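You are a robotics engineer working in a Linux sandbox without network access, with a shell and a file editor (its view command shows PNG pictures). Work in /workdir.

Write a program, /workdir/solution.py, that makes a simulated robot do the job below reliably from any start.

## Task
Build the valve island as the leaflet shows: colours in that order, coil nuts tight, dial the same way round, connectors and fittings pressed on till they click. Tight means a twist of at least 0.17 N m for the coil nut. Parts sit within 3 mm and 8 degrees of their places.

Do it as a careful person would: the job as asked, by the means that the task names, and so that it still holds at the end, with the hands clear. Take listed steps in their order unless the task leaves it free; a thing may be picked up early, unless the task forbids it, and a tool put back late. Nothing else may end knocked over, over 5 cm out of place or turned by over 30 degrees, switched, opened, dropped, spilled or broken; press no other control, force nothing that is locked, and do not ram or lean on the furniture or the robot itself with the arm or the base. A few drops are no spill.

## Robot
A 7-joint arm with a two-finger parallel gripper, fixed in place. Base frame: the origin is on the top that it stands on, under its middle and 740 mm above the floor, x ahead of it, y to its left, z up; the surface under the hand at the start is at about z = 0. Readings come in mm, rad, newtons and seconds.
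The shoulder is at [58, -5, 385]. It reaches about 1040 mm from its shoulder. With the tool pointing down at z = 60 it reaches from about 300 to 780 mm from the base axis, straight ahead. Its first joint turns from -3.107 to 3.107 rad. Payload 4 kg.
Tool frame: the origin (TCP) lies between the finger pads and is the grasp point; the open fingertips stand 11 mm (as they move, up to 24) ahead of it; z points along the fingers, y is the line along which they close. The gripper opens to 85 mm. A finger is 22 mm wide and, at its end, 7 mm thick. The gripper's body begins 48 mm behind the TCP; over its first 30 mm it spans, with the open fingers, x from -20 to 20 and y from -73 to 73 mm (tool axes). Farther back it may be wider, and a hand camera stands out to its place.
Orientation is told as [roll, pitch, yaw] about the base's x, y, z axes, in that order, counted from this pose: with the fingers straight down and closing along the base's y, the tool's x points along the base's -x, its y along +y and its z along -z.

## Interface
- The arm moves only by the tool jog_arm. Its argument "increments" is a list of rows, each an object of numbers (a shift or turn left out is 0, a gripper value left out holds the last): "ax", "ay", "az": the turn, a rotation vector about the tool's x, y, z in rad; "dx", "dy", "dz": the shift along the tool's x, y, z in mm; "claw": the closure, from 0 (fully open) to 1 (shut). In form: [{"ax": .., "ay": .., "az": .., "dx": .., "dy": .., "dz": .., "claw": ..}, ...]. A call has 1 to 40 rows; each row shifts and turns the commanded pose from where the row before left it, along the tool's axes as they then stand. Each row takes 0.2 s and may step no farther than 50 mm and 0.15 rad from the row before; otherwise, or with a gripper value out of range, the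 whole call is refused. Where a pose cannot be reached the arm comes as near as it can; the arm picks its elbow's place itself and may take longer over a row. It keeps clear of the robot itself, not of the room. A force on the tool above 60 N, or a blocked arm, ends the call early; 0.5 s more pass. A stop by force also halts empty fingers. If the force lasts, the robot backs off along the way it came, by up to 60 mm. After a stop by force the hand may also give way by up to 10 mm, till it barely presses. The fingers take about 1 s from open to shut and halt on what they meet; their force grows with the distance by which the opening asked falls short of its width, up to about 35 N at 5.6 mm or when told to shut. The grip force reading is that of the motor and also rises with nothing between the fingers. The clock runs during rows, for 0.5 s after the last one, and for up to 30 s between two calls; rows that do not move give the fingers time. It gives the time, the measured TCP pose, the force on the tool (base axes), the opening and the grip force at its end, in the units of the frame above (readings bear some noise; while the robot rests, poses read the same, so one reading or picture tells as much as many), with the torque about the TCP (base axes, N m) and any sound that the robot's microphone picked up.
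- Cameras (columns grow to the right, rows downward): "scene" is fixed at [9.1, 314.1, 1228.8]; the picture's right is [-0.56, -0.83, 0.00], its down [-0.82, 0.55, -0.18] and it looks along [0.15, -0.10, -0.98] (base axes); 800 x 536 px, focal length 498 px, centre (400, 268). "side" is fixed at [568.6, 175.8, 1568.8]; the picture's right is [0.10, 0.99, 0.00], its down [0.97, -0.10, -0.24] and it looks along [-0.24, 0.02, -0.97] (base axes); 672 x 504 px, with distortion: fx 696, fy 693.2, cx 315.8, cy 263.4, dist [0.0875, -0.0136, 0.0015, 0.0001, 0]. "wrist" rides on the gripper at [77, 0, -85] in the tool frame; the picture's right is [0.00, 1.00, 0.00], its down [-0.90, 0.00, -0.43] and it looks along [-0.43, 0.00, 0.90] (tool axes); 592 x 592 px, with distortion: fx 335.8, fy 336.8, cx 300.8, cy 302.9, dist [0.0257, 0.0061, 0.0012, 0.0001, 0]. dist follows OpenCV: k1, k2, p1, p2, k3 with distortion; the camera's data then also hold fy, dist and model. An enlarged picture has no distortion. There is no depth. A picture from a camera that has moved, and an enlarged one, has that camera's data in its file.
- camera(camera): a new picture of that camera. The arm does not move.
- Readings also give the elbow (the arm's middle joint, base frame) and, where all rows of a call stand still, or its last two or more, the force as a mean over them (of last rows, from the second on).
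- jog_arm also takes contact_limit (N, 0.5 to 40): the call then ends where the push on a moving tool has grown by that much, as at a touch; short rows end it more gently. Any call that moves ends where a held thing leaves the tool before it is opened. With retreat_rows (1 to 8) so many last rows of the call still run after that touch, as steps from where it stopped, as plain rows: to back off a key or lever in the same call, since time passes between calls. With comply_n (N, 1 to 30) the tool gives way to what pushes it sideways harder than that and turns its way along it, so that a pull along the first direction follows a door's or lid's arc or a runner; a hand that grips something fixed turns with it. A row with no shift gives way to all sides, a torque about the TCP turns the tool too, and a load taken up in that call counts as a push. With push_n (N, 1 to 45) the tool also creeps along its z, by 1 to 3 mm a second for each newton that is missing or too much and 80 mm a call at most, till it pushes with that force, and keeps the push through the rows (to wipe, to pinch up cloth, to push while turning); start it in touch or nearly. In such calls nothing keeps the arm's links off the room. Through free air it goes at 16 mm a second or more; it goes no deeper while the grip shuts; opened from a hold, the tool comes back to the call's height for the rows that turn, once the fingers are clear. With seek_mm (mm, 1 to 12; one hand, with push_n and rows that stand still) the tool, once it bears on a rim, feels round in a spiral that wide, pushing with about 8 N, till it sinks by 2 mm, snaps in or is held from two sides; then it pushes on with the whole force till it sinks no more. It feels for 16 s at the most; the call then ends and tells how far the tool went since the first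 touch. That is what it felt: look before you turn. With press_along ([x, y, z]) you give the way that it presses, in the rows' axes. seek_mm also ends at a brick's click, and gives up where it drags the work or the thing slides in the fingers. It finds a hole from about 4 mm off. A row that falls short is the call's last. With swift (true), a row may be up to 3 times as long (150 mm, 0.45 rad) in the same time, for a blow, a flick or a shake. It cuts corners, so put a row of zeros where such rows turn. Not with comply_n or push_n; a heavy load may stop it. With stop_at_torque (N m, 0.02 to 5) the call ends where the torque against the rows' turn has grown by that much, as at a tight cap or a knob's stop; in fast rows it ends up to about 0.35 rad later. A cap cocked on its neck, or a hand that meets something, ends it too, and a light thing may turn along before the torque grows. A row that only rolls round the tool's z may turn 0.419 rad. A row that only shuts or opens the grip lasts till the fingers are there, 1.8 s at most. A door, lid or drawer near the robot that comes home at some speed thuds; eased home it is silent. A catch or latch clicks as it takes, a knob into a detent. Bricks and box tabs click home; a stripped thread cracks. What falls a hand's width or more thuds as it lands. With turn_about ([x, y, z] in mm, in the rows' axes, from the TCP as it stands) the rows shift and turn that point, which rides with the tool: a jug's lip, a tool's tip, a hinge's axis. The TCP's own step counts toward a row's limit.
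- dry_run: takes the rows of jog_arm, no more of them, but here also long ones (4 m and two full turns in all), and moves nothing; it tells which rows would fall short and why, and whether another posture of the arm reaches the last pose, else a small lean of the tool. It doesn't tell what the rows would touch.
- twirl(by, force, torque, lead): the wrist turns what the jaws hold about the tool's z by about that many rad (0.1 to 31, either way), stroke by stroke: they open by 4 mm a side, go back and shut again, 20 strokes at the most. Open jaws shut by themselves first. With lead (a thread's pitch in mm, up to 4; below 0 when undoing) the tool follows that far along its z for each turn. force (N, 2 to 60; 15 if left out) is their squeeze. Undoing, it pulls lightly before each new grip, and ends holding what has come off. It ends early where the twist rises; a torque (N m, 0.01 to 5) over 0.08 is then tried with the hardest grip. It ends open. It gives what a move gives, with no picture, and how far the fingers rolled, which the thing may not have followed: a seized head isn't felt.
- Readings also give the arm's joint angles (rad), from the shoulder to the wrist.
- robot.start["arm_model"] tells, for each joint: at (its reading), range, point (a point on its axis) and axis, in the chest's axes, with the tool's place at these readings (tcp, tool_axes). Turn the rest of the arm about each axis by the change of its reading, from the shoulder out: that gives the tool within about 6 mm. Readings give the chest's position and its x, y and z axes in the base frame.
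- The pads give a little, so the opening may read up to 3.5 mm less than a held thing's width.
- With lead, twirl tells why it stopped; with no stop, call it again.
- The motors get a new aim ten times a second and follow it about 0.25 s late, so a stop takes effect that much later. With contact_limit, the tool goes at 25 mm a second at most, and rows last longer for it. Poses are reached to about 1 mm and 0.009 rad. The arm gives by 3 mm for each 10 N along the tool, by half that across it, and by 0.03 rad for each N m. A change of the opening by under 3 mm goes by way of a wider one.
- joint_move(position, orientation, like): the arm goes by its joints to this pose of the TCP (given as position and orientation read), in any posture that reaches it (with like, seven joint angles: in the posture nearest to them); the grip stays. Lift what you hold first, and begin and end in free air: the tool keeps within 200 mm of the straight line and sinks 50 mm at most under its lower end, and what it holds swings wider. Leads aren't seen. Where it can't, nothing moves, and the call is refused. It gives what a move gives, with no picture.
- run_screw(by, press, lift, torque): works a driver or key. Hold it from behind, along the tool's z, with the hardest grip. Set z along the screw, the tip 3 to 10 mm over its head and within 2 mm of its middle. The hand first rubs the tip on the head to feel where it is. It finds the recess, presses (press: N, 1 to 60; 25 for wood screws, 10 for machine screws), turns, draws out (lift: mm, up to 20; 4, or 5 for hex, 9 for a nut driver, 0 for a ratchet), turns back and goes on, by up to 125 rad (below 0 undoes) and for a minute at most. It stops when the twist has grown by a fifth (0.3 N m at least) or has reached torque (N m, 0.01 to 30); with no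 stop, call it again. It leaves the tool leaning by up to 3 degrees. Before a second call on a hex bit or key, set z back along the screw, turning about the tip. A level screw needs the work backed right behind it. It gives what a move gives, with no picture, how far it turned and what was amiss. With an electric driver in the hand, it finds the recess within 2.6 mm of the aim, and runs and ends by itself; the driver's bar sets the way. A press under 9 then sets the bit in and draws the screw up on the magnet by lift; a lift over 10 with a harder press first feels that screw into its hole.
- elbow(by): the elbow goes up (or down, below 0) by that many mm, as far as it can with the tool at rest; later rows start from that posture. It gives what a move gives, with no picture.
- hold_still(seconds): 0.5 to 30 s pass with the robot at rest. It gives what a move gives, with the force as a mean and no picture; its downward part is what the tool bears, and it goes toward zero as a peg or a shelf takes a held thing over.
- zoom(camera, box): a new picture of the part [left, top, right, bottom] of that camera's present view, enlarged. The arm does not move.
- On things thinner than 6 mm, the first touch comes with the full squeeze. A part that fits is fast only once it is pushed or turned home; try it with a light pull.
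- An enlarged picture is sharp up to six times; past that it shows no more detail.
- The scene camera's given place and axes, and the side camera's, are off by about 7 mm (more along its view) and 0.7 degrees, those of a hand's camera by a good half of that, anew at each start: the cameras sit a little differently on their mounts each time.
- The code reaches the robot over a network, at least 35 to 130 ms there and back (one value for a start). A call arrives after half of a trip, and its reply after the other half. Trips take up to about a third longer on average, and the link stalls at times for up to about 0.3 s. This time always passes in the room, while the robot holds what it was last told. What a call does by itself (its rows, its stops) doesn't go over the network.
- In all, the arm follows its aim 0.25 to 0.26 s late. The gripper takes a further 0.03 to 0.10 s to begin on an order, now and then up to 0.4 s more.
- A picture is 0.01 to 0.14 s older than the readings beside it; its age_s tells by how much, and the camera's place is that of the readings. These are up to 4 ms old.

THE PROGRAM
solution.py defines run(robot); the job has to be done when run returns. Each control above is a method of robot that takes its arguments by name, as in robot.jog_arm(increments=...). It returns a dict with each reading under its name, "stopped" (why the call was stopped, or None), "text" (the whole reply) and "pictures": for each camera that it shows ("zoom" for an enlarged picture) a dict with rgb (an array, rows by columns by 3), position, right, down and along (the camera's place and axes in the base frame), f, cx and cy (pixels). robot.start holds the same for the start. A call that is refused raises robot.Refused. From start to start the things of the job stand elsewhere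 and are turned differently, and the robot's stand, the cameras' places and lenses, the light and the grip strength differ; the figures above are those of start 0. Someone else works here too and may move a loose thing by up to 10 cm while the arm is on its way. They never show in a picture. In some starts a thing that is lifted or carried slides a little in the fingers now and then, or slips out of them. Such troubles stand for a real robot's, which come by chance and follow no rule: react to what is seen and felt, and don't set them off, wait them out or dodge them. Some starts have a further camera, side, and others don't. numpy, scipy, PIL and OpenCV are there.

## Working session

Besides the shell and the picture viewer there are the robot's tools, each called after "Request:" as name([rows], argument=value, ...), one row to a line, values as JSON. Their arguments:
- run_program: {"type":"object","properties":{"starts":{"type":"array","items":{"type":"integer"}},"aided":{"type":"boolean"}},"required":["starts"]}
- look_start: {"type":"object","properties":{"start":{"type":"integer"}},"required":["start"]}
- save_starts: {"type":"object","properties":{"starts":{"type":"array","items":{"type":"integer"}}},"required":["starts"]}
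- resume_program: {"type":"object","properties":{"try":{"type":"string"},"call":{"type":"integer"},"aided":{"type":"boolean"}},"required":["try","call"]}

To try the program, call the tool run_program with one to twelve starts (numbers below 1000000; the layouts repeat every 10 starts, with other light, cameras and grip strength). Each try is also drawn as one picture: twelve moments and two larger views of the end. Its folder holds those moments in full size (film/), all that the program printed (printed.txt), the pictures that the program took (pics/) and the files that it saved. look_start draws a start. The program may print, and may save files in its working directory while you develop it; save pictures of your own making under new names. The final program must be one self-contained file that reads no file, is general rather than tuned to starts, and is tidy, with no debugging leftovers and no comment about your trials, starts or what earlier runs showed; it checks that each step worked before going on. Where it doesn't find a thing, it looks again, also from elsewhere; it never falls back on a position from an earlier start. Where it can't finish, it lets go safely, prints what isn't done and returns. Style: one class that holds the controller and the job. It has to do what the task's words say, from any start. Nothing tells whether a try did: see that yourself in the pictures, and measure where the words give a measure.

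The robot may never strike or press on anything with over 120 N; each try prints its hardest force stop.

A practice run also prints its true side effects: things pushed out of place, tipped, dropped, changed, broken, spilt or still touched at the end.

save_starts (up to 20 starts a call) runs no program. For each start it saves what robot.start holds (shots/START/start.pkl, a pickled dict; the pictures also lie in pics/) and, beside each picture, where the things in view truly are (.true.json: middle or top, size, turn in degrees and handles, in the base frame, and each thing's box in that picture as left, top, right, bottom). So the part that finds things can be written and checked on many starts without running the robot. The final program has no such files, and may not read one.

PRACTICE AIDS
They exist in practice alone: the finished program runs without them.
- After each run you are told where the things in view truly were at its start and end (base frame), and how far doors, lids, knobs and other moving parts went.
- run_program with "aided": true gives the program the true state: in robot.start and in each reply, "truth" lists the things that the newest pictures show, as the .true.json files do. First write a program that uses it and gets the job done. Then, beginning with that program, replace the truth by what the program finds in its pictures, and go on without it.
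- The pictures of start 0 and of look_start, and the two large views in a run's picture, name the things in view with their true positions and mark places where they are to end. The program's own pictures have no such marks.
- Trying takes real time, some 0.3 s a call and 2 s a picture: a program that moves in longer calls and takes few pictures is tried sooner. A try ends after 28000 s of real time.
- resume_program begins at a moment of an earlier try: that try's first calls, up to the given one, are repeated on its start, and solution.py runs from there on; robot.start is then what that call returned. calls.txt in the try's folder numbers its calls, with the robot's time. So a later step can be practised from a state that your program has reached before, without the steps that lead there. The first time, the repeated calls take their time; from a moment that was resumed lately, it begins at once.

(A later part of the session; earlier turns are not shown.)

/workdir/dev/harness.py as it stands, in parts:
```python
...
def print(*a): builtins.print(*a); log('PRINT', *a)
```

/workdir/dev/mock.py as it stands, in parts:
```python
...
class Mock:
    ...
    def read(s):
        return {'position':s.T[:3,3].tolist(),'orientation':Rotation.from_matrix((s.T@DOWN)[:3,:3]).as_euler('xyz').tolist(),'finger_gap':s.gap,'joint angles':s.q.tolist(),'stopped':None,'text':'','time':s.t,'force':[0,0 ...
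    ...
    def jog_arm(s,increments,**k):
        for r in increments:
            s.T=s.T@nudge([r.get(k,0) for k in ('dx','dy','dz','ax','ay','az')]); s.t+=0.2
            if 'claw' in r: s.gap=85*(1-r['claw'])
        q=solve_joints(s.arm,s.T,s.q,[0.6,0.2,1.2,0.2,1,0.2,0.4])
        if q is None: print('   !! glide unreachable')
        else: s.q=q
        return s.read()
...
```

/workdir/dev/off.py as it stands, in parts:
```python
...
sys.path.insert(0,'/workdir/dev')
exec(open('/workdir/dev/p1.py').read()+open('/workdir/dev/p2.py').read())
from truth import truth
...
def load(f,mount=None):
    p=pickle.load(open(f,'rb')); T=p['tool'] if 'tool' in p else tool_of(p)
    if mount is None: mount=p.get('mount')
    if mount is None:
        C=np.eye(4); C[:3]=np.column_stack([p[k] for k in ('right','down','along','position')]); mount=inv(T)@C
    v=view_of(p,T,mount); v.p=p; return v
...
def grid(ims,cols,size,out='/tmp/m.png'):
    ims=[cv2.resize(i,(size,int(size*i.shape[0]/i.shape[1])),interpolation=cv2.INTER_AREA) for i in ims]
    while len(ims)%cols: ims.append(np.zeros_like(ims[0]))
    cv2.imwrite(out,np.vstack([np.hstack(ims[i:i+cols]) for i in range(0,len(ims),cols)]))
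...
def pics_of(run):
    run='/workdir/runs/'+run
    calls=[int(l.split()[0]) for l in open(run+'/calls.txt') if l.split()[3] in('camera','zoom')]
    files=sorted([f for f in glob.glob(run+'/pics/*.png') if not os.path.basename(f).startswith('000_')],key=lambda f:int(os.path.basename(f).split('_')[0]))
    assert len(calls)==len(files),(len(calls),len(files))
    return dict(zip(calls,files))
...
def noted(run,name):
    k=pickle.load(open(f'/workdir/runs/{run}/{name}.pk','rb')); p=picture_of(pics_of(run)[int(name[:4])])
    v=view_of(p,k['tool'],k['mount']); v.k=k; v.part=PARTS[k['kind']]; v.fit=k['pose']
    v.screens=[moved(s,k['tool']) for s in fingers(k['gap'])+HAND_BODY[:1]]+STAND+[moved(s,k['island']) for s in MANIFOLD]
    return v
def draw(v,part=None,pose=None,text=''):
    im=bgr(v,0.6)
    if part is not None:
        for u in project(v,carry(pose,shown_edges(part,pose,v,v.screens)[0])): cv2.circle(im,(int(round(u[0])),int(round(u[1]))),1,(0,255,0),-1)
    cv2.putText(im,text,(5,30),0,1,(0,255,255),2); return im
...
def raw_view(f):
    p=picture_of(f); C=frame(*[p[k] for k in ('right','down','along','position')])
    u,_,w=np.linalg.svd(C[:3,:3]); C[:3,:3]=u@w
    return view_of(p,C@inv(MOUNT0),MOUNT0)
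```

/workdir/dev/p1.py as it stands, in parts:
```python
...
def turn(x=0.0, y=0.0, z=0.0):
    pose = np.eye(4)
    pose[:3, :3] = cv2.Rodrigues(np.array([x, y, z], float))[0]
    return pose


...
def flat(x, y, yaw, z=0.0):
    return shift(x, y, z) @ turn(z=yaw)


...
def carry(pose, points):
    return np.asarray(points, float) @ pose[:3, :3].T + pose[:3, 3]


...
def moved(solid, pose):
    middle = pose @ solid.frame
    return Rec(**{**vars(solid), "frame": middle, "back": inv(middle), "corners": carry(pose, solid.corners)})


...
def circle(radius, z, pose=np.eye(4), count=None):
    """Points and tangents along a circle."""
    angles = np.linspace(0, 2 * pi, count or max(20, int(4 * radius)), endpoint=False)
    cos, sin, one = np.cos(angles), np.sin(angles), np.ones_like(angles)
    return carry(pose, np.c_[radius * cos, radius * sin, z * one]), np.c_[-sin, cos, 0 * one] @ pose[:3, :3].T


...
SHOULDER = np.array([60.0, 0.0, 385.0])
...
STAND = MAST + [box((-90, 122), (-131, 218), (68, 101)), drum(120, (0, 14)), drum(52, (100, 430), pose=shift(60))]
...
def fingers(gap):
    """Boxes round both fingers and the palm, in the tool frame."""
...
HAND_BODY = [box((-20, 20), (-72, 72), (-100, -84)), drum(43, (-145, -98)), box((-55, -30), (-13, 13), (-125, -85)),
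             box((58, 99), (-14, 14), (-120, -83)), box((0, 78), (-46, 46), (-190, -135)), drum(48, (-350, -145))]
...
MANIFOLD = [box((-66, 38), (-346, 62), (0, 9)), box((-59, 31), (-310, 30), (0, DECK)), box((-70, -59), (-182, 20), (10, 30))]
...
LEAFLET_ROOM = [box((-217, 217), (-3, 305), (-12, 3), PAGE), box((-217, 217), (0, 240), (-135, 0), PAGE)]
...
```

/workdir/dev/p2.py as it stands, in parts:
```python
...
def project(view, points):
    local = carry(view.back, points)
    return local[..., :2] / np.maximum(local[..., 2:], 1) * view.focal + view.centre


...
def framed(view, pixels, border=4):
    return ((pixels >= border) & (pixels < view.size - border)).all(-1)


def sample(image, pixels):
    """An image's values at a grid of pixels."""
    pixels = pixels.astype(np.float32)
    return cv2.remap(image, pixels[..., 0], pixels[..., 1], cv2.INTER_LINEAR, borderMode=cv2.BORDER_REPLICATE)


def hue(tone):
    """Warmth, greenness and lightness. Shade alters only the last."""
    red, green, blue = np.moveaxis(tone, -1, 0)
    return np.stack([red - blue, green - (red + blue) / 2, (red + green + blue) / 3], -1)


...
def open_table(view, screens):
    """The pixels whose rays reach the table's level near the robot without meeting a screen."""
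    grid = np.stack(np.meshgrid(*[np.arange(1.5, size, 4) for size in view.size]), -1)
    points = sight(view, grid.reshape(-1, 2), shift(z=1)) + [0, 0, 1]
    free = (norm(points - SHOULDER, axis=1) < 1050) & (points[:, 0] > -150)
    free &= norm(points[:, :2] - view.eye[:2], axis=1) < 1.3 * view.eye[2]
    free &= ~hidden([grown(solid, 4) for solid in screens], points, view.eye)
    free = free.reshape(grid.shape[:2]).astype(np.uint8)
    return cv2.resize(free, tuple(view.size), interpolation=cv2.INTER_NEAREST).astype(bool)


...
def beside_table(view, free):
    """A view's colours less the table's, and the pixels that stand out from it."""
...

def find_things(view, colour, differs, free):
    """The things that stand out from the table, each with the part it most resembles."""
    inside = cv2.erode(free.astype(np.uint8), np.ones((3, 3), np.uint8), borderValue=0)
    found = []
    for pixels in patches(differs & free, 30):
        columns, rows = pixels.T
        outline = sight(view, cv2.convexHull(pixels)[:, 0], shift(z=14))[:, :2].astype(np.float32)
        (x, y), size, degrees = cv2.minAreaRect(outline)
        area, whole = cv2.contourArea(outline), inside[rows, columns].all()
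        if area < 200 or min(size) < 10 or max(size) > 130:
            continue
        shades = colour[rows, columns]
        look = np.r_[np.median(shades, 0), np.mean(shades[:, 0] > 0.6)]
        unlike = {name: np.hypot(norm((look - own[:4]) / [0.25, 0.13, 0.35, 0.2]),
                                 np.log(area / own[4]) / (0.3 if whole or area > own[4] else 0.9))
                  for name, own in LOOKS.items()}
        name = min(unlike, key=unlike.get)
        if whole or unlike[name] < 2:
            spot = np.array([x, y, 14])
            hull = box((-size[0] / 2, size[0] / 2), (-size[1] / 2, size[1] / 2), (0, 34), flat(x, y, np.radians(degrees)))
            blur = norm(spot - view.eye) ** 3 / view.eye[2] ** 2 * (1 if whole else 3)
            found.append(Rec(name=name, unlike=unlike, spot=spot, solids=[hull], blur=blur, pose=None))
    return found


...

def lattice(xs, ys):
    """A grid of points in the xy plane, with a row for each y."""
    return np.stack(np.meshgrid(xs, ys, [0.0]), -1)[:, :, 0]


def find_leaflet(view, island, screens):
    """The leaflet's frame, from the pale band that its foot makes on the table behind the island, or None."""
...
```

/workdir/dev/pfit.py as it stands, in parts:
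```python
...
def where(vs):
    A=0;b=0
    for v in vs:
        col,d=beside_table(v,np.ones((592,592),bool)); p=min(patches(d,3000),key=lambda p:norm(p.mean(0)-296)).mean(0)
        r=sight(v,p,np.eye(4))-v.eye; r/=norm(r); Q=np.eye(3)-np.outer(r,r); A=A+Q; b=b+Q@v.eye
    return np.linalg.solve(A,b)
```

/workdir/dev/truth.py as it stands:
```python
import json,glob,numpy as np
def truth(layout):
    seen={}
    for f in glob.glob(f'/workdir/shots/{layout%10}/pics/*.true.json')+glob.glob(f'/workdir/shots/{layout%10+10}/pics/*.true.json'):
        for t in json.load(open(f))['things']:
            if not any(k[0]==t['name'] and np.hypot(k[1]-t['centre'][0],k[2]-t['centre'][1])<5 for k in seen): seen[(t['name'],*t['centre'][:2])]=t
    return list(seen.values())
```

Request:
resume_program(try="018_start40", call=486)

```text
start 40: the program ran to its end; ended at 1582 s after 26 calls; force stops 0; side effects: vi connector0 is still touched; picture: runs/022_start40/film.png
truly, at the start (base frame, mm): valve body middle [174.0, 583.0, 12.0], turned 109.0 degrees; solenoid coil middle [76.0, 306.0, 15.0], turned -141.0 degrees; valve body middle [519.0, 459.0, 12.0], turned -158.0 degrees; solenoid coil middle [365.0, 431.0, 15.0], turned -114.0 degrees; valve body middle [306.0, 654.0, 12.0], turned 171.0 degrees; solenoid coil middle [218.0, 440.0, 15.0], turned -40.0 degrees; valve body middle [373.0, 524.0, 12.0], turned -28.0 degrees; solenoid coil middle [424.0, 684.0, 15.0], turned 15.0 degrees; coil nut middle [379.0, -239.0, 7.0], turned 104.0 degrees; coil connector middle [178.0, 146.0, 13.0], turned -12.0 degrees; coil nut middle [489.0, -114.0, 7.0], turned -155.0 degrees; coil connector middle [68.0, -192.0, 13.0], turned 30.0 degrees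; coil nut middle [222.0, -257.0, 7.0], turned 163.0 degrees; coil connector middle [407.0, -49.0, 13.0], turned -68.0 degrees; coil nut middle [322.0, -290.0, 7.0], turned 68.0 degrees; coil connector middle [157.0, -175.0, 13.0], turned 78.0 degrees
truly, at the end (base frame, mm): valve body middle [287.0, 310.0, 50.0], turned -90.0 degrees; solenoid coil middle [288.0, 310.0, 77.0], turned -90.0 degrees; valve body middle [288.0, 256.0, 50.0], turned -90.0 degrees; solenoid coil middle [287.0, 256.0, 77.0], turned -90.0 degrees; valve body middle [287.0, 202.0, 50.0], turned -90.0 degrees; solenoid coil middle [288.0, 202.0, 77.0], turned -90.0 degrees; valve body middle [288.0, 148.0, 50.0], turned -90.0 degrees; solenoid coil middle [287.0, 147.0, 77.0], turned -90.0 degrees; coil nut middle [302.0, 202.0, 99.0], turned 114.0 degrees; coil connector middle [266.0, 309.0, 101.0], turned -90.0 degrees; coil nut middle [302.0, 310.0, 99.0], turned -172.0 degrees; coil connector middle [68.0, -192.0, 13.0], turned 30.0 degrees; coil nut middle [302.0, 256.0, 99.0], turned -154.0 degrees; coil connector middle [407.0, -49.0, 13.0], turned -68.0 degrees; coil nut middle [302.0, 148.0, 99.0], turned 91.0 degrees; coil connector middle [157.0, -175.0, 13.0], turned 78.0 degrees
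```

```bash
cd /workdir; cut -c1-400 runs/022_start40/log.txt | sed -E 's/ +/ /g; s/, /,/g; s/jog_arm//; s/stop_at_torque/sat/; s/q \[[^]]*\]//'
```

```text
 2  1 t 1522.0 [276.7,309.9,118.8] [0.0,-0.236,-3.14] F [0.0,-0.6,-0.9] T [0.04,-0.04,-0.06] gap 22.0 40.1  
 3  7 {'contact_limit': 4} t 1523.6 [274.8,310.1,114.1] [0.0,-0.239,-3.138] F [-3.3,-0.1,-1.3] T [0.02,0.08,0.0] gap 22.0 39.9  stopped in row 5: the force on the tool changed by as much as was aske 
 4  3 {'push_n': 14,'seek_mm': 4,'press_along': [0.24,0.0,0.97]} t 1527.4 [275.0,310.2,106.7] [0.009,-0.241,-3.142] F [-0.3,1.2,0.6] T [0.09,0.03,-0.01] gap 22.0 40.1  stopped in row 3: it sank and bears again,or is held from two sides; the tool went since the first touch: [-0.1,0.2,-5.8] | heard: snap
: [[1.0,0.0,0.0],[0.0,1.0,0.0],[0.0,0.0,1.0]]
heard: snap
stopped in row 3: it sank and bears again,or is held from two sides; the commanded pose is now the measured one
 5 hold_still 0 {'seconds': 0.5} t 1528.5 [275.0,310.2,106.7] [0.009,-0.241,-3.142] F [-0.7,0.2,0.3] T [0.06,0.02,0.01] gap 22.0 40.3  
 6  7 t 1530.5 [275.2,311.0,118.5] [0.01,-0.239,-3.142] F [-0.7,0.6,-1.0] T [0.0,0.02,0.01] gap 22.0 39.5  heard: pop
 7  1 t 1531.3 [274.3,308.3,119.1] [-0.002,-0.239,-3.139] F [0.6,-0.6,-1.3] T [-0.02,0.03,0.01] gap 22.0 40.2  
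 8  7 {'contact_limit': 4} t 1533.0 [275.1,310.1,112.7] [-0.003,-0.239,-3.139] F [-0.3,1.6,-0.6] T [0.07,-0.02,-0.01] gap 22.0 40.1  stopped in row 6: the force on the tool changed by as much as was aske 
 9  3 {'push_n': 14,'seek_mm': 4,'press_along': [0.24,0.0,0.97]} t 1546.1 [275.0,310.4,106.7] [0.007,-0.25,-3.108] F [0.5,-0.6,-0.2] T [0.03,-0.02,-0.01] gap 22.0 39.9  stopped in row 3: it sank and bears again,or is held from two sides; the tool went since the first touch: [0.3,0.6,-5.6] | heard: snap
: [[1.0,0.0,0.0],[0.0,1.0,0.0],[0.0,0.0,1.0]]
heard: snap
stopped in row 3: it sank and bears again,or is held from two sides; the commanded pose is now the measured one
 10 hold_still 0 {'seconds': 0.5} t 1547.2 [275.0,310.5,106.7] [0.007,-0.25,-3.108] F [0.0,0.1,-0.4] T [-0.01,0.03,-0.01] gap 22.0 39.8  
 11  7 t 1549.2 [275.7,311.2,120.0] [0.007,-0.25,-3.108] F [0.1,0.0,0.3] T [-0.02,0.03,-0.01] gap 22.0 40.6  heard: pop
 12  2 t 1550.1 [273.0,312.1,118.8] [-0.002,-0.237,-3.138] F [0.2,-0.7,-0.3] T [0.03,0.0,-0.04] gap 22.0 39.9  
 13  7 {'contact_limit': 4} t 1551.6 [273.0,311.8,115.1] [-0.002,-0.237,-3.138] F [0.4,-1.1,-0.1] T [-0.01,-0.02,0.0] gap 22.0 39.9  stopped in row 5: the force on the tool changed by as much as was aske 
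 14  3 {'push_n': 14,'seek_mm': 4,'press_along': [0.23,0.0,0.97]} t 1557.2 [275.0,309.5,111.0] [-0.026,-0.244,-3.117] F [-0.7,0.8,-0.6] T [0.01,-0.01,0.01] gap 22.0 39.9  stopped in row 3: it sank and bears again,or is held from two sides; the tool went since the first touch: [2.0,-2.5,-3.7]
: [[1.0,0.0,0.0],[0.0,1.0,0.0],[0.0,0.0,1.0]]
stopped in row 3: it sank and bears again,or is held from two sides; the commanded pose is now the measured one
 15 hold_still 0 {'seconds': 0.5} t 1558.3 [275.0,309.5,111.0] [-0.026,-0.244,-3.117] F [-0.4,1.4,-0.1] T [0.02,-0.01,0.0] gap 22.0 39.4  
 16  7 t 1560.5 [275.0,309.0,123.9] [-0.026,-0.244,-3.116] F [0.0,-0.8,-0.3] T [0.02,0.0,0.02] gap 22.0 40.1  
 17  3 t 1561.6 [275.1,308.9,119.0] [0.002,-0.236,-3.131] F [-0.1,0.0,-0.7] T [-0.02,0.0,0.02] gap 22.0 39.7  
 18  7 {'contact_limit': 4} t 1563.4 [274.5,310.2,112.8] [0.002,-0.236,-3.131] F [-0.2,0.2,-0.9] T [-0.01,0.02,0.01] gap 22.0 39.9  stopped in row 6: the force on the tool changed by as much as was aske 
 19  3 {'push_n': 14,'seek_mm': 4,'press_along': [0.23,-0.0,0.97]} t 1567.1 [275.1,310.4,106.8] [0.005,-0.246,-3.133] F [0.8,-0.3,-0.5] T [0.01,-0.01,0.0] gap 22.0 39.7  stopped in row 3: it sank and bears again,or is held from two sides; the tool went since the first touch: [0.3,0.1,-5.5] | heard: snap
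: [[1.0,0.0,0.0],[0.0,1.0,0.0],[0.0,0.0,1.0]]
heard: snap
stopped in row 3: it sank and bears again,or is held from two sides; the commanded pose is now the measured one
 20 hold_still 0 {'seconds': 0.5} t 1568.2 [275.1,310.4,106.8] [0.005,-0.246,-3.133] F [0.1,0.3,0.4] T [0.06,-0.01,0.02] gap 22.0 39.9  
 21  7 t 1570.2 [275.2,310.6,119.5] [0.007,-0.248,-3.133] F [-0.7,0.5,-1.3] T [0.03,0.0,0.01] gap 22.0 39.3  heard: pop
 22  2 t 1571.2 [277.8,309.7,119.3] [0.0,-0.241,-3.14] F [-0.2,-0.4,0.7] T [0.02,0.04,-0.01] gap 22.0 39.8  
 23  7 {'contact_limit': 4} t 1572.5 [277.8,309.8,115.7] [0.0,-0.241,-3.14] F [-0.4,0.2,1.2] T [0.02,0.0,-0.02] gap 22.0 40.1  stopped in row 4: the force on the tool changed by as much as was aske 
 24  3 {'push_n': 14,'seek_mm': 4,'press_along': [0.24,0.0,0.97]} t 1578.5 [274.9,310.1,106.8] [-0.002,-0.248,-3.138] F [-0.5,-0.6,0.3] T [-0.04,-0.05,-0.02] gap 22.0 40.1  stopped in row 3: it sank and bears again,or is held from two sides; the tool went since the first touch: [-2.8,0.2,-8.8] | heard: snap
: [[1.0,0.0,0.0],[0.0,1.0,0.0],[0.0,0.0,1.0]]
heard: snap
stopped in row 3: it sank and bears again,or is held from two sides; the commanded pose is now the measured one
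 25 hold_still 0 {'seconds': 0.5} t 1579.5 [274.9,310.1,106.8] [-0.002,-0.248,-3.138] F [-1.3,0.3,0.0] T [-0.01,0.0,0.01] gap 22.0 40.2  
 26  7 t 1581.5 [275.5,309.4,118.6] [-0.002,-0.248,-3.138] F [-0.4,0.5,-0.7] T [0.04,0.0,0.02] gap 22.0 39.3  heard: pop
real seconds 152 cpu 1
```

```bash
cd /workdir
ls runs | tail -5; grep -n "PRINT" runs/018_start4?/log.txt | cut -c1-140 | sed 's/runs.018_//' | awk -F: '{print $1":"$2":"$3":"$4}' | head -90
```

```text
018_start49
019_start43
020_start43
021_start43
022_start40
start40/log.txt:66:PRINT connector: it is no longer where it was seen
start40/log.txt:114:PRINT red body: it slipped out of the fingers
start40/log.txt:116:PRINT red body: the arm was stopped on its way
start40/log.txt:833:PRINT The valve island is built.:
start41/log.txt:156:PRINT green body: it lies badly in the fingers
start41/log.txt:179:PRINT green body: it lies badly in the fingers
start41/log.txt:517:PRINT nut: it does not come tight
start41/log.txt:579:PRINT nut: it is no longer where it was seen
start41/log.txt:701:PRINT nut: the arm was stopped on its way
start41/log.txt:818:PRINT nut: the arm was stopped on its way
start41/log.txt:886:PRINT nut: it is no longer where it was seen
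start41/log.txt:887:PRINT Stopped: it is no longer where it was seen. Not mounted
start42/log.txt:359:PRINT nut: it slipped out of the fingers
start42/log.txt:594:PRINT connector: it lies badly in the fingers
start42/log.txt:662:PRINT connector: it does not go into its seat
start42/log.txt:989:PRINT The valve island is built.:
start43/log.txt:177:PRINT green body: it is no longer where it was seen
start43/log.txt:440:PRINT nut: it does not come tight
start43/log.txt:502:PRINT nut: it does not go into its seat
start43/log.txt:570:PRINT nut: it does not go into its seat
start43/log.txt:641:PRINT nut: it does not go into its seat
start43/log.txt:709:PRINT nut: it does not go into its seat
start43/log.txt:710:PRINT Stopped: it does not go into its seat. Not mounted
start44/log.txt:246:PRINT coil: it slipped out of the fingers
start44/log.txt:302:PRINT coil: it slipped out of the fingers
start44/log.txt:346:PRINT coil: the arm was stopped on its way
start44/log.txt:356:PRINT coil: the arm was stopped on its way
start44/log.txt:366:PRINT coil: the arm was stopped on its way
start44/log.txt:376:PRINT coil: the arm was stopped on its way
start44/log.txt:386:PRINT coil: the arm was stopped on its way
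start44/log.txt:387:PRINT Stopped: the arm was stopped on its way. Not mounted
start44/log.txt:389:PRINT The hand stays where it is: the arm was stopped on its way.
start45/log.txt:156:PRINT blue body: it slipped out of the fingers
start45/log.txt:158:PRINT blue body: the arm was stopped on its way
start45/log.txt:229:PRINT red body: it slipped out of the fingers
start45/log.txt:303:PRINT green body: it slipped out of the fingers
start45/log.txt:305:PRINT green body: the arm was stopped on its way
start45/log.txt:354:PRINT yellow body: it slipped out of the fingers
start45/log.txt:356:PRINT yellow body: the arm was stopped on its way
start45/log.txt:436:PRINT coil: it slipped out of the fingers
start45/log.txt:674:PRINT nut: it does not come tight
start45/log.txt:790:PRINT nut: the arm was stopped on its way
start45/log.txt:793:PRINT nut: the arm was stopped on its way
start45/log.txt:795:PRINT nut: the arm was stopped on its way
start45/log.txt:797:PRINT nut: the arm was stopped on its way
start45/log.txt:798:PRINT Stopped: the arm was stopped on its way. Not mounted
start46/log.txt:34:PRINT Stopped: the leaflet cannot be read. Not mounted
start47/log.txt:121:PRINT blue body: the fingers met something on the way down
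start47/log.txt:430:PRINT nut: it does not come tight
start47/log.txt:504:PRINT nut: it lies badly in the fingers
start47/log.txt:566:PRINT nut: it lies badly in the fingers
start47/log.txt:627:PRINT nut: it lies badly in the fingers
start47/log.txt:682:PRINT nut: it lies badly in the fingers
start47/log.txt:683:PRINT Stopped: it lies badly in the fingers. Not mounted
start48/log.txt:207:PRINT coil: it slipped out of the fingers
start48/log.txt:209:PRINT coil: the arm was stopped on its way
start48/log.txt:437:PRINT nut: it does not come tight
start48/log.txt:454:PRINT nut: it slipped out of the fingers
start48/log.txt:456:PRINT nut: the arm was stopped on its way
start48/log.txt:475:PRINT nut: the fingers did not close on it
start48/log.txt:491:PRINT nut: the fingers did not close on it
start48/log.txt:492:PRINT Stopped: the fingers did not close on it. Not mounted
start49/log.txt:518:PRINT connector: the arm was stopped on its way
start49/log.txt:520:PRINT Stopped: the arm was stopped on its way. Not mounted
start49/log.txt:522:PRINT The hand stays where it is: the arm was stopped on its way.
```

```bash
cd /workdir; grep -nE "^(=====|located|PRINT|seated|take|move|in hand)" runs/018_start45/log.txt | head -60 | cut -c1-200 | sed -E 's/ +/ /g'; ls runs/018_start45/*.pk | xargs -n1 basename | tr '\n' ' ' | cut -c1-700; ls runs/018_start45 | grep -v pk | grep -v jpg
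```

```text
73:located ('silencer', None) [ 392.63 -136.6 0. 0. 0. 0. ] 0.81 1.7
76:located ('silencer', None) [399.08 -93.87 0. 0. 0. 0. ] 0.76 1.8
83:located ('nut', None) [ 306.83 -235.62 0. 0. 0. 0. ] 0.8 1.0
86:located ('connector', None) [ 253.9 -214.77 0. 0. 0. 84.56] 0.78 0.5
90:located ('nut', None) [ 208.9 -126.57 0. 0. 0. 0. ] 0.77 1.1
91:move [ 211.93 -127.39 27.74 12.37 -1.63 164.57] 22.852523496393104
107:in hand [ 1.86 -0.83 -0.36 0.07 0.29 -0.01] 0.66 wide [-0.4 -0.13 -3.49 0.08 -0.25 0.03] 0.9 gap 23.1
110:in hand [ 0.01 -0.01 -0. 0.01 -0.09 0. ] 0.91 wide [ 0.32 -0.11 0.26 -0.03 -0.43 0.02] 0.91 gap 23.1
120:located ('coil', None) [371.48 59.99 0. 0. 0. -85.24] 0.63 0.4
121:move [ 370.23 74.98 26.1 -0. -0. -175.24] 63.900000000000006
135:in hand [-0.14 0.14 -0.02 0.02 0.07 0.05] 0.86 wide [-0.15 0.06 -0.16 0.05 0.11 0.05] 0.87 gap 63.7
139:===== ('body', 'blue') 270.2 229
143:located ('body', 'blue') [125.53 528.07 0. 0. 0. 12.01] 0.9 0.8
144:take [ 103.09 523.3 33.53 3.36 0.35 -167.96] hold [-22.94 -0. 33.53 -3.6 0. 179.96]
156:PRINT blue body: it slipped out of the fingers
158:PRINT blue body: the arm was stopped on its way
162:located ('body', 'blue') [279.3 160.2 0. 0. 0. 0. ] 0.0 0
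187:located ('body', 'blue') [317.56 459.5 0. 0. 0. -12.73] 0.84 0.2
188:take [295.18 464.56 33.53 -3.35 0.37 167.24] hold [-22.94 0. 33.53 -3.6 0. 179.96]
202:in hand [ 0.07 -0.17 -0.11 0.05 0.44 -0.09] 0.88 wide [ 0.02 -0.14 -0.07 0.12 -0.29 -0.17] 0.89 gap 30.0
210:seated [ 0.03 0.02 -0.93 0. 0. 0.05] 0.76
211:===== ('body', 'red') 391.0 325
217:located ('body', 'red') [383.28 419.91 0. 0. 0. 48. ] 0.92 0.7
218:take [ 369.19 404.26 33.53 -2.64 -1.18 -131.98] hold [-21.06 -0. 33.53 3.6 -0. 179.96]
229:PRINT red body: it slipped out of the fingers
233:located ('body', 'red') [342.49 411.04 0. 0. 0. 150.68] 0.35 0
236:located ('body', 'red') [342.57 410.78 0. 0. 0. 150.83] 0.27 0
262:located ('body', 'red') [385.97 423.18 0. 0. 0. 60.74] 0.82 0.6
263:take [ 375.68 404.81 33.53 -2.39 -1.4 -119.24] hold [-21.06 0. 33.53 3.6 -0. 179.96]
277:in hand [-0.25 0.23 -0.13 -0.1 0.49 -0.17] 0.9 wide [-0.37 0.23 -0.29 -0.14 0.63 -0.22] 0.9 gap 29.8
285:seated [ 0.01 -0.07 -0.99 0. 0. 0.77] 0.65
286:===== ('body', 'green') 497.2 401
292:located ('body', 'green') [434.91 270.03 0. 0. 0. 121.34] 0.87 0.6
293:take [448.01 248.53 33.38 -3.52 -6.26 -58.58] hold [-25.18 -0. 33.38 10.79 -0. 179.68]
303:PRINT green body: it slipped out of the fingers
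305:PRINT green body: the arm was stopped on its way
311:located ('body', 'green') [479.2 292.45 0. 0. 0. 114.32] 0.88 0.7
312:take [489.57 269.5 33.38 -3.94 -6.11 -65.6 ] hold [-25.18 0. 33.38 10.79 -0. 179.68]
326:in hand [-0.07 0.31 0.05 -0.07 -0.14 -0.09] 0.9 wide [-0.42 0.35 -0.53 -0.05 0.34 -0.14] 0.92 gap 30.1
334:seated [ 0.01 0.09 -0.62 0. 0. -0.77] 0.65
335:===== ('body', 'yellow') 565.0 464
341:located ('body', 'yellow') [ 21.42 375.49 0. 0. 0. 58.91] 0.87 0.8
342:take [ 8.42 353.92 33.38 -7.26 -4.1 -120.92] hold [-25.18 0. 33.38 10.79 -0. 179.68]
354:PRINT yellow body: it slipped out of the fingers
356:PRINT yellow body: the arm was stopped on its way
365:located ('body', 'yellow') [246.72 257.29 0. 0. 0. 15.59] 0.89 0.7
366:take [ 222.47 250.52 33.38 -9.86 -1.35 -164.13] hold [-25.18 0. 33.38 10.79 -0. 179.68]
380:in hand [ 0.05 0.32 -0.09 -0.14 0.29 -0.19] 0.9 wide [-0.13 0.33 -0.37 -0.15 0.56 -0.3 ] 0.93 gap 29.9
388:seated [-0.01 0.07 0.08 0. 0. -0.37] 0.91
389:===== ('coil', None) 662.0 548
395:located ('coil', None) [412.8 86.08 0. 0. 0. -74.77] 0.75 0.1
396:take [411.49 90.9 33.69 0. -0. 105.23] hold [ -5. 0. 33.69 0. -0. 180. ]
410:in hand [-0.03 0.16 0.04 0.09 -0.14 0.07] 0.84 wide [-0.28 0.21 -0.31 0.13 -0.03 0.06] 0.85 gap 28.1
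418:seated [ 0. 0.06 0.29 0. 0. -0.09] 0.88
419:===== ('coil', None) 707.9 594
425:located ('coil', None) [ 234.07 375.93 0. -0. -0. -151.16] 0.69 0.0
426:take [238.45 378.34 33.69 0. -0. 28.84] hold [ -5. 0. 33.69 0. -0. 180. ]
436:PRINT coil: it slipped out of the fingers
440:located ('coil', None) [ 233.39 374.71 0. -0. -0. -151.25] 0.75 0.5
441:take [237.77 377.11 33.69 0. -0. 28.75] hold [ -5. 0. 33.69 0. -0. 180. ]
0098a.pk 0102a.pk 0110a.pk 0114a.pk 0119a.pk 0124b.pk 0127b.pk 0135c.pk 0138c.pk 0149a.pk 0155b.pk 0158b.pk 0163c.pk 0171a.pk 0175b.pk 0178b.pk 0188a.pk 0225a.pk 0229b.pk 0232b.pk 0239c.pk 0245d.pk 0252a.pk 0256b.pk 0259b.pk 0267a.pk 0271a.pk 0309a.pk 0313b.pk 0316b.pk 0323c.pk 0329d.pk 0336a.pk 0340b.pk 0343b.pk 0354a.pk 0358b.pk 0361b.pk 0368c.pk 0374d.pk 0381a.pk 0385b.pk 0388b.pk 0404a.pk 0408b.pk 0411b.pk 0418c.pk 0424d.pk 0431a.pk 0435b.pk 0438b.pk 0445c.pk 0451d.pk 0458a.pk 0462b.pk 0465b.pk 0472a.pk 0476b.pk 0479b.pk 0486c.pk 0492d.pk 0499a.pk 0503b.pk 0506b.pk 0513c.pk 0519d.pk 0526a.pk 0530b.pk 0533b.pk 0541c.pk 0547d.pk 0555a.pk 0559b.pk 0562b.pk 0570c.pk 0578d.pk 0584a.pk 0588b.p
calls.txt
film
film.png
log.txt
pics
printed.txt
solution.py
```

```bash
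cd /workdir; cat > /tmp/v.py <<'EOF'
exec(open('/workdir/dev/off.py').read())
run='018_start45'
ims=[]
for n in '0171a 0225a 0252a 0309a 0336a 0354a 0381a 0404a 0239c 0323c 0368c 0418c'.split():
    v=noted(run,n); ims.append(draw(v,text=n))
grid(ims,4,400)
EOF
python3 /tmp/v.py
```

```text
(no output)
```

View /tmp/m.png

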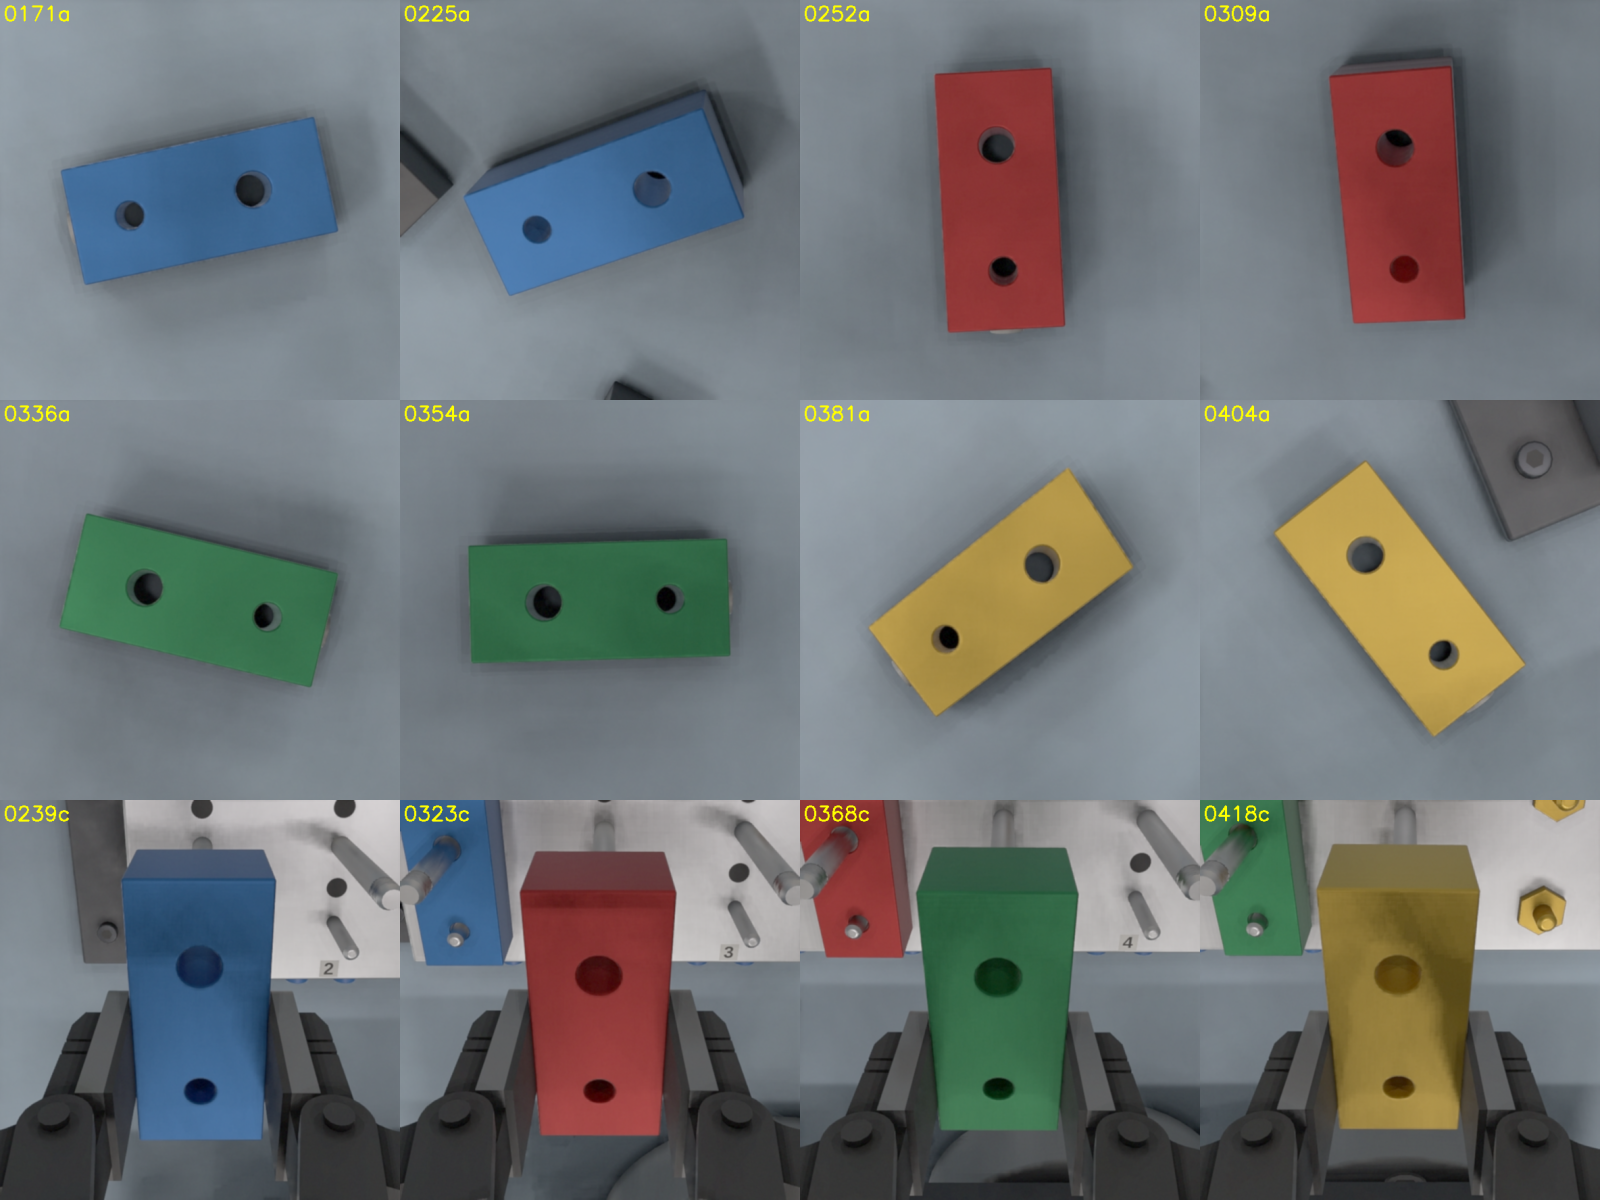

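```bash
cd /workdir
cat > /tmp/v.py <<'EOF'
exec(open('/workdir/dev/off.py').read())
ims=[]
for run in ('018_start43','018_start45'):
    P=pics_of(run); calls=[c for c in P if 'wrist' in P[c] and c<100]
    print(run,calls)
    for c in calls[2:14]:
        v=raw_view(P[c]); ims.append(draw(v,text=str(c)))
grid(ims,6,270)
EOF
python3 /tmp/v.py
```

```text
018_start43 [5, 9, 50, 53, 56, 59, 62, 65, 68, 71, 74, 77, 80, 84, 91]
018_start45 [7, 10, 19, 63, 66, 69, 72, 75, 78, 81, 84, 87, 90, 93, 97]
```

View /tmp/m.png

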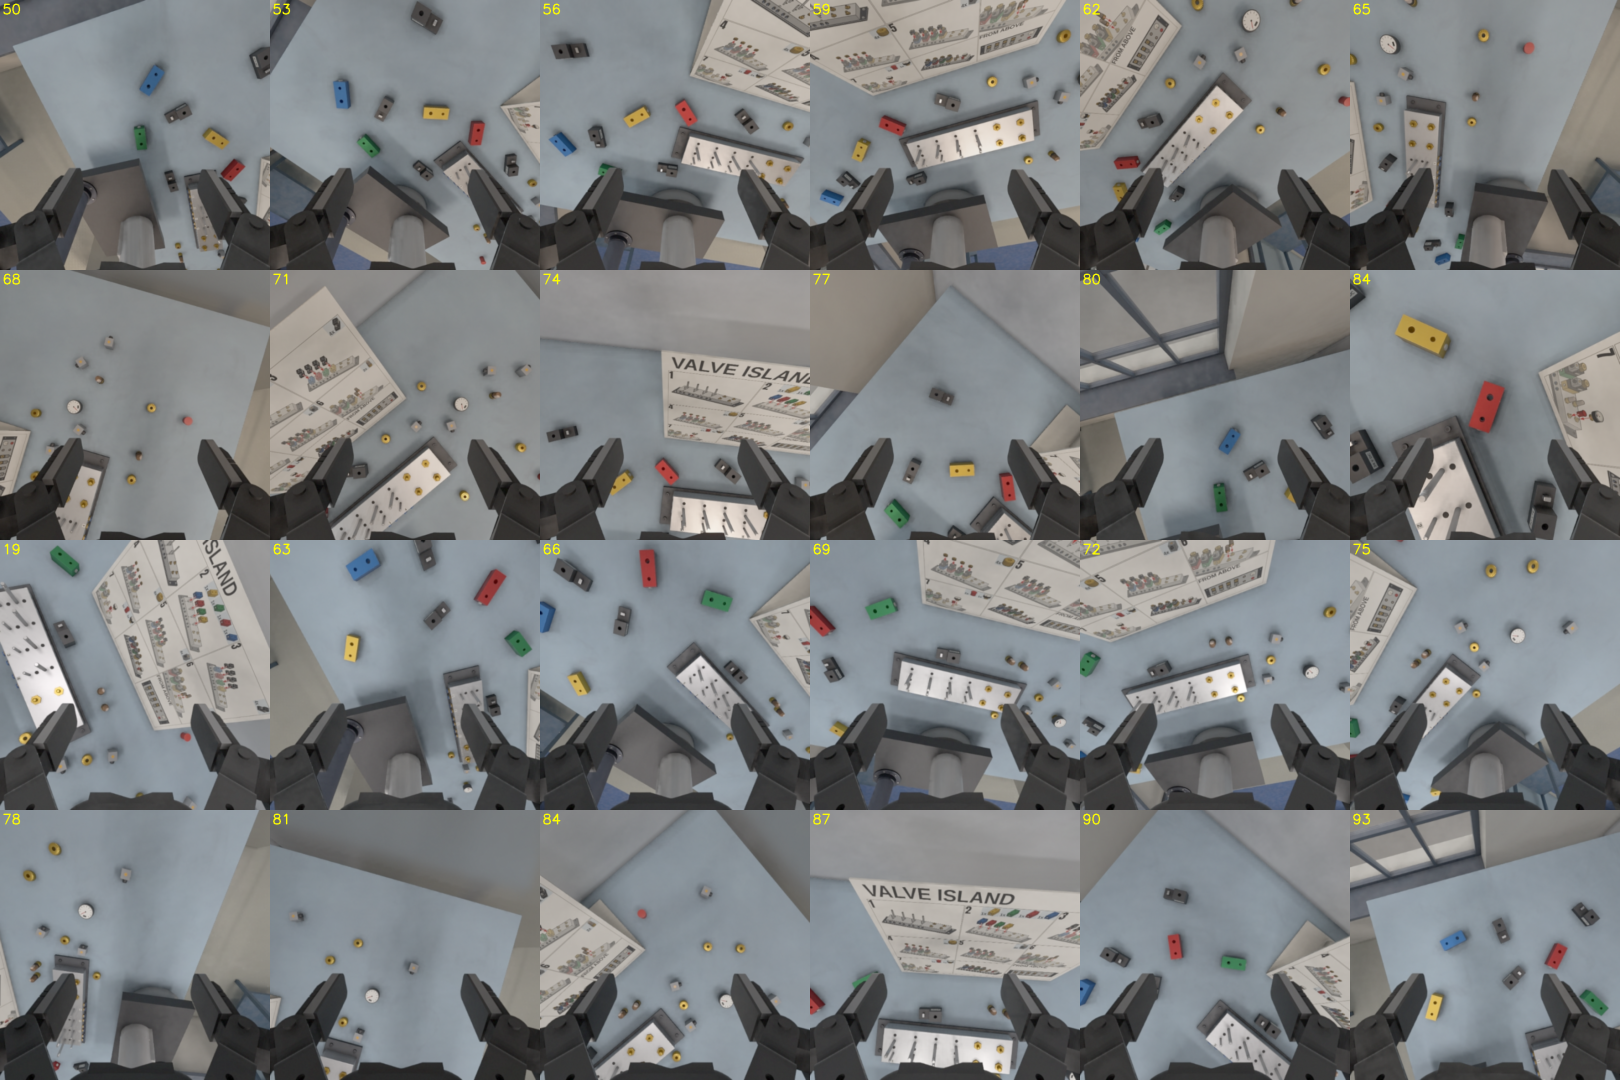

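```bash
cd /workdir; cp dev/p1.py dev/p1_018.py; cp dev/p2.py dev/p2_018.py; cp dev/p3.py dev/p3_018.py; cp dev/p4.py dev/p4_018.py
python3 - <<'EOF'
s=open('dev/p2.py').read()
s=s.replace('''    free = (norm(points - SHOULDER, axis=1) < 1050) & (points[:, 0] > -150)
    free &= norm(points[:, :2] - view.eye[:2], axis=1) < 1.3 * view.eye[2]
''','''    free = (norm(points - SHOULDER, axis=1) < 1050) & (norm(points[:, :2] - view.eye[:2], axis=1) < 1.3 * view.eye[2])
''')
lat='''def lattice(xs, ys):
    """A grid of points in the xy plane, with a row for each y."""
    return np.stack(np.meshgrid(xs, ys, [0.0]), -1)[:, :, 0]


'''
s=s.replace(lat,'')
s=s.replace('def sample(image, pixels):',lat+'def sample(image, pixels):')
s=s.replace('def find_things(','''def table_edges(view, colour, free):
    """The bearing and distance from the base of each edge of the table that a view shows."""
    outward = np.arange(0, 1100, 4)
    for bearing in (0, pi / 2, pi, -pi / 2):
        pixels = project(view, carry(turn(z=bearing), lattice(outward, np.arange(-900, 900, 10))))
        warmth = np.where(framed(view, pixels), sample(np.where(free, colour[..., 0], np.nan), pixels), np.nan)
        inner = np.max([np.roll(warmth, steps, 1) for steps in (1, 3, 6)], 0)
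        outer = np.min([np.roll(warmth, -steps, 1) for steps in (1, 5, 10, 15)], 0)
        seen, ends = np.isfinite(outer - inner).sum(0), ((outer - inner > 0.04) & (inner < 0.07)).sum(0)
        ends *= ends > 0.6 * seen
        if ends.max() >= 15:
            yield bearing, outward[ends.argmax()]


def find_things(''')
open('dev/p2.py','w').write(s)
EOF
cat > /tmp/v.py <<'EOF'
exec(open('/workdir/dev/off.py').read())
IY=[310,210,310,10,210,160,110,310,210,310]
leaf=pickle.load(open('/workdir/dev/leaflets.pkl','rb'))
def test(L,views):
    out=[]
    for v in views:
        scr=[moved(s,v.tool) for s in fingers(85)+HAND_BODY[:1]]+STAND+[moved(s,flat(302,IY[L],0)) for s in MANIFOLD]+[moved(s,leaf[L]) for s in LEAFLET_ROOM]
        free=open_table(v,scr); col,_=beside_table(v,free)
        out.append(' '.join(f"{'FLBR'[int(round(b/(pi/2)))%4]}{d}" for b,d in table_edges(v,col,free)))
    print(L,'want L',IY[L]+540,'R',812-IY[L],'|',' | '.join(out))
for L in range(10):
    run=f'018_start4{L}'; P=pics_of(run); vs=[raw_view(P[c]) for c in P if 'wrist' in P[c] and 30<c<110]
    vs=[v for v in vs if abs(v.tool[2,3]-350)<3]
    test(L,vs)
    test(L,[load(f) for f in sorted(glob.glob(f'/workdir/runs/016_start3{L}/s??.pkl'))])
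EOF
python3 /tmp/v.py 2>&1 | grep -v Warn
```

```text
0 want L 850 R 502 | B96 |  |  |  | R504 | B100 R504 | R508 | R504 |  |  | B96
0 want L 850 R 502 | 
1 want L 750 R 602 | B100 |  |  |  |  | B96 | R608 | F720 R608 |  | F716 | B100
1 want L 750 R 602 | 
2 want L 850 R 502 | B92 |  |  |  | R500 | B100 R500 | R508 | F704 R504 |  |  | L856 B88
2 want L 850 R 502 | 
3 want L 550 R 802 | B88 |  |  |  |  | B104 | R816 | F716 | F720 | F724 L544 | 
3 want L 550 R 802 | 
4 want L 750 R 602 | B104 |  |  |  |  | B100 | R608 | F720 R608 |  | F716 | B104
4 want L 750 R 602 | 
5 want L 700 R 652 | B100 |  |  |  |  | B92 | B92 R668 | F728 R664 |  | F720 L708 | B100
5 want L 700 R 652 | 
6 want L 650 R 702 | 
6 want L 650 R 702 | 
7 want L 850 R 502 | B100 |  |  |  | R504 | B100 R504 | R508 | F708 R508 |  |  | B96
7 want L 850 R 502 | 
8 want L 750 R 602 | B92 |  |  |  |  | B104 | R612 | F712 R612 |  | F720 | L796 B92
8 want L 750 R 602 | 
9 want L 850 R 502 | B100 |  |  |  |  | B100 R504 | R508 | F716 R504 |  |  | B100
9 want L 850 R 502 | 
```

```bash
cd /workdir; cat > /tmp/v.py <<'EOF'
exec(open('/workdir/dev/off.py').read())
IY=[310,210,310,10,210,160,110,310,210,310]
ims=[]
for L in (0,1,3,4,7,9):
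    run=f'018_start4{L}'; P=pics_of(run); vs=[raw_view(P[c]) for c in P if 'wrist' in P[c] and 30<c<110]
    vs=[v for v in vs if abs(v.tool[2,3]-350)<3]
    for v in (vs[7],vs[9],vs[10]):
        im=draw(v,text=str(L))
        for a,b in (((-100,IY[L]+540,0),(720,IY[L]+540,0)),((720,IY[L]+540,0),(720,IY[L]-812,0))):
            for u in project(v,np.linspace(a,b,25)): cv2.circle(im,(int(np.clip(u[0],-9,999)),int(np.clip(u[1],-9,999))),2,(0,255,0),-1)
        ims.append(im)
    v=vs[10]; col=hue(v.tone); e=IY[L]+540
    g=sample(col,project(v,lattice(np.arange(100,300,10),e+np.array([-60,-30,-10,10,20,40,60,90])))); print(L,np.median(g,1).T-np.median(g[0],0)[:,None])
grid(ims,6,270)
EOF
python3 /tmp/v.py 2>&1 | grep -v Warn; ls runs/016_start30 | head -30 | tr '\n' ' '
```

```text
0 [[ 0.   -0.   -0.   -0.01  0.2   0.23  0.22  0.22]
 [ 0.    0.   -0.   -0.03 -0.02 -0.   -0.   -0.01]
 [ 0.    0.02  0.02 -0.64 -0.14  0.18 -0.11 -0.12]]
1 [[ 0.   -0.   -0.01  0.02  0.03  0.02  0.26  0.24]
 [ 0.    0.    0.   -0.03 -0.04 -0.04 -0.   -0.01]
 [ 0.    0.03  0.04 -0.78 -0.98 -0.66  0.1   0.05]]
3 [[ 0.   -0.01 -0.01 -0.    0.01  0.02  0.04  0.01]
 [ 0.    0.    0.   -0.04 -0.03 -0.04 -0.04 -0.03]
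 [ 0.    0.04  0.05 -0.81 -0.74 -0.68 -0.62 -0.57]]
4 [[ 0.   -0.01 -0.01  0.02  0.03 -0.05  0.26  0.26]
 [ 0.    0.    0.   -0.03 -0.04 -0.04 -0.01 -0.  ]
 [ 0.    0.02  0.03 -0.7  -0.78 -1.46  0.03  0.28]]
7 [[ 0.   -0.    0.    0.05  0.26  0.26  0.26  0.26]
 [ 0.    0.   -0.   -0.04 -0.01 -0.01 -0.01 -0.01]
 [ 0.    0.03 -0.04 -0.58  0.    0.21 -0.07 -0.07]]
9 [[ 0.   -0.   -0.   -0.02  0.09  0.27  0.27  0.26]
 [ 0.    0.    0.   -0.03 -0.03 -0.   -0.   -0.01]
 [ 0.    0.02  0.03 -1.08 -0.47  0.2   0.22  0.  ]]
cal0.pkl cal1.pkl cal2.pkl cal3.pkl cal4.pkl cal5.pkl cal6.pkl cal7.pkl calls.txt film film.png log.txt page.pkl page1.pkl page2.pkl pics printed.txt solution.py 
```

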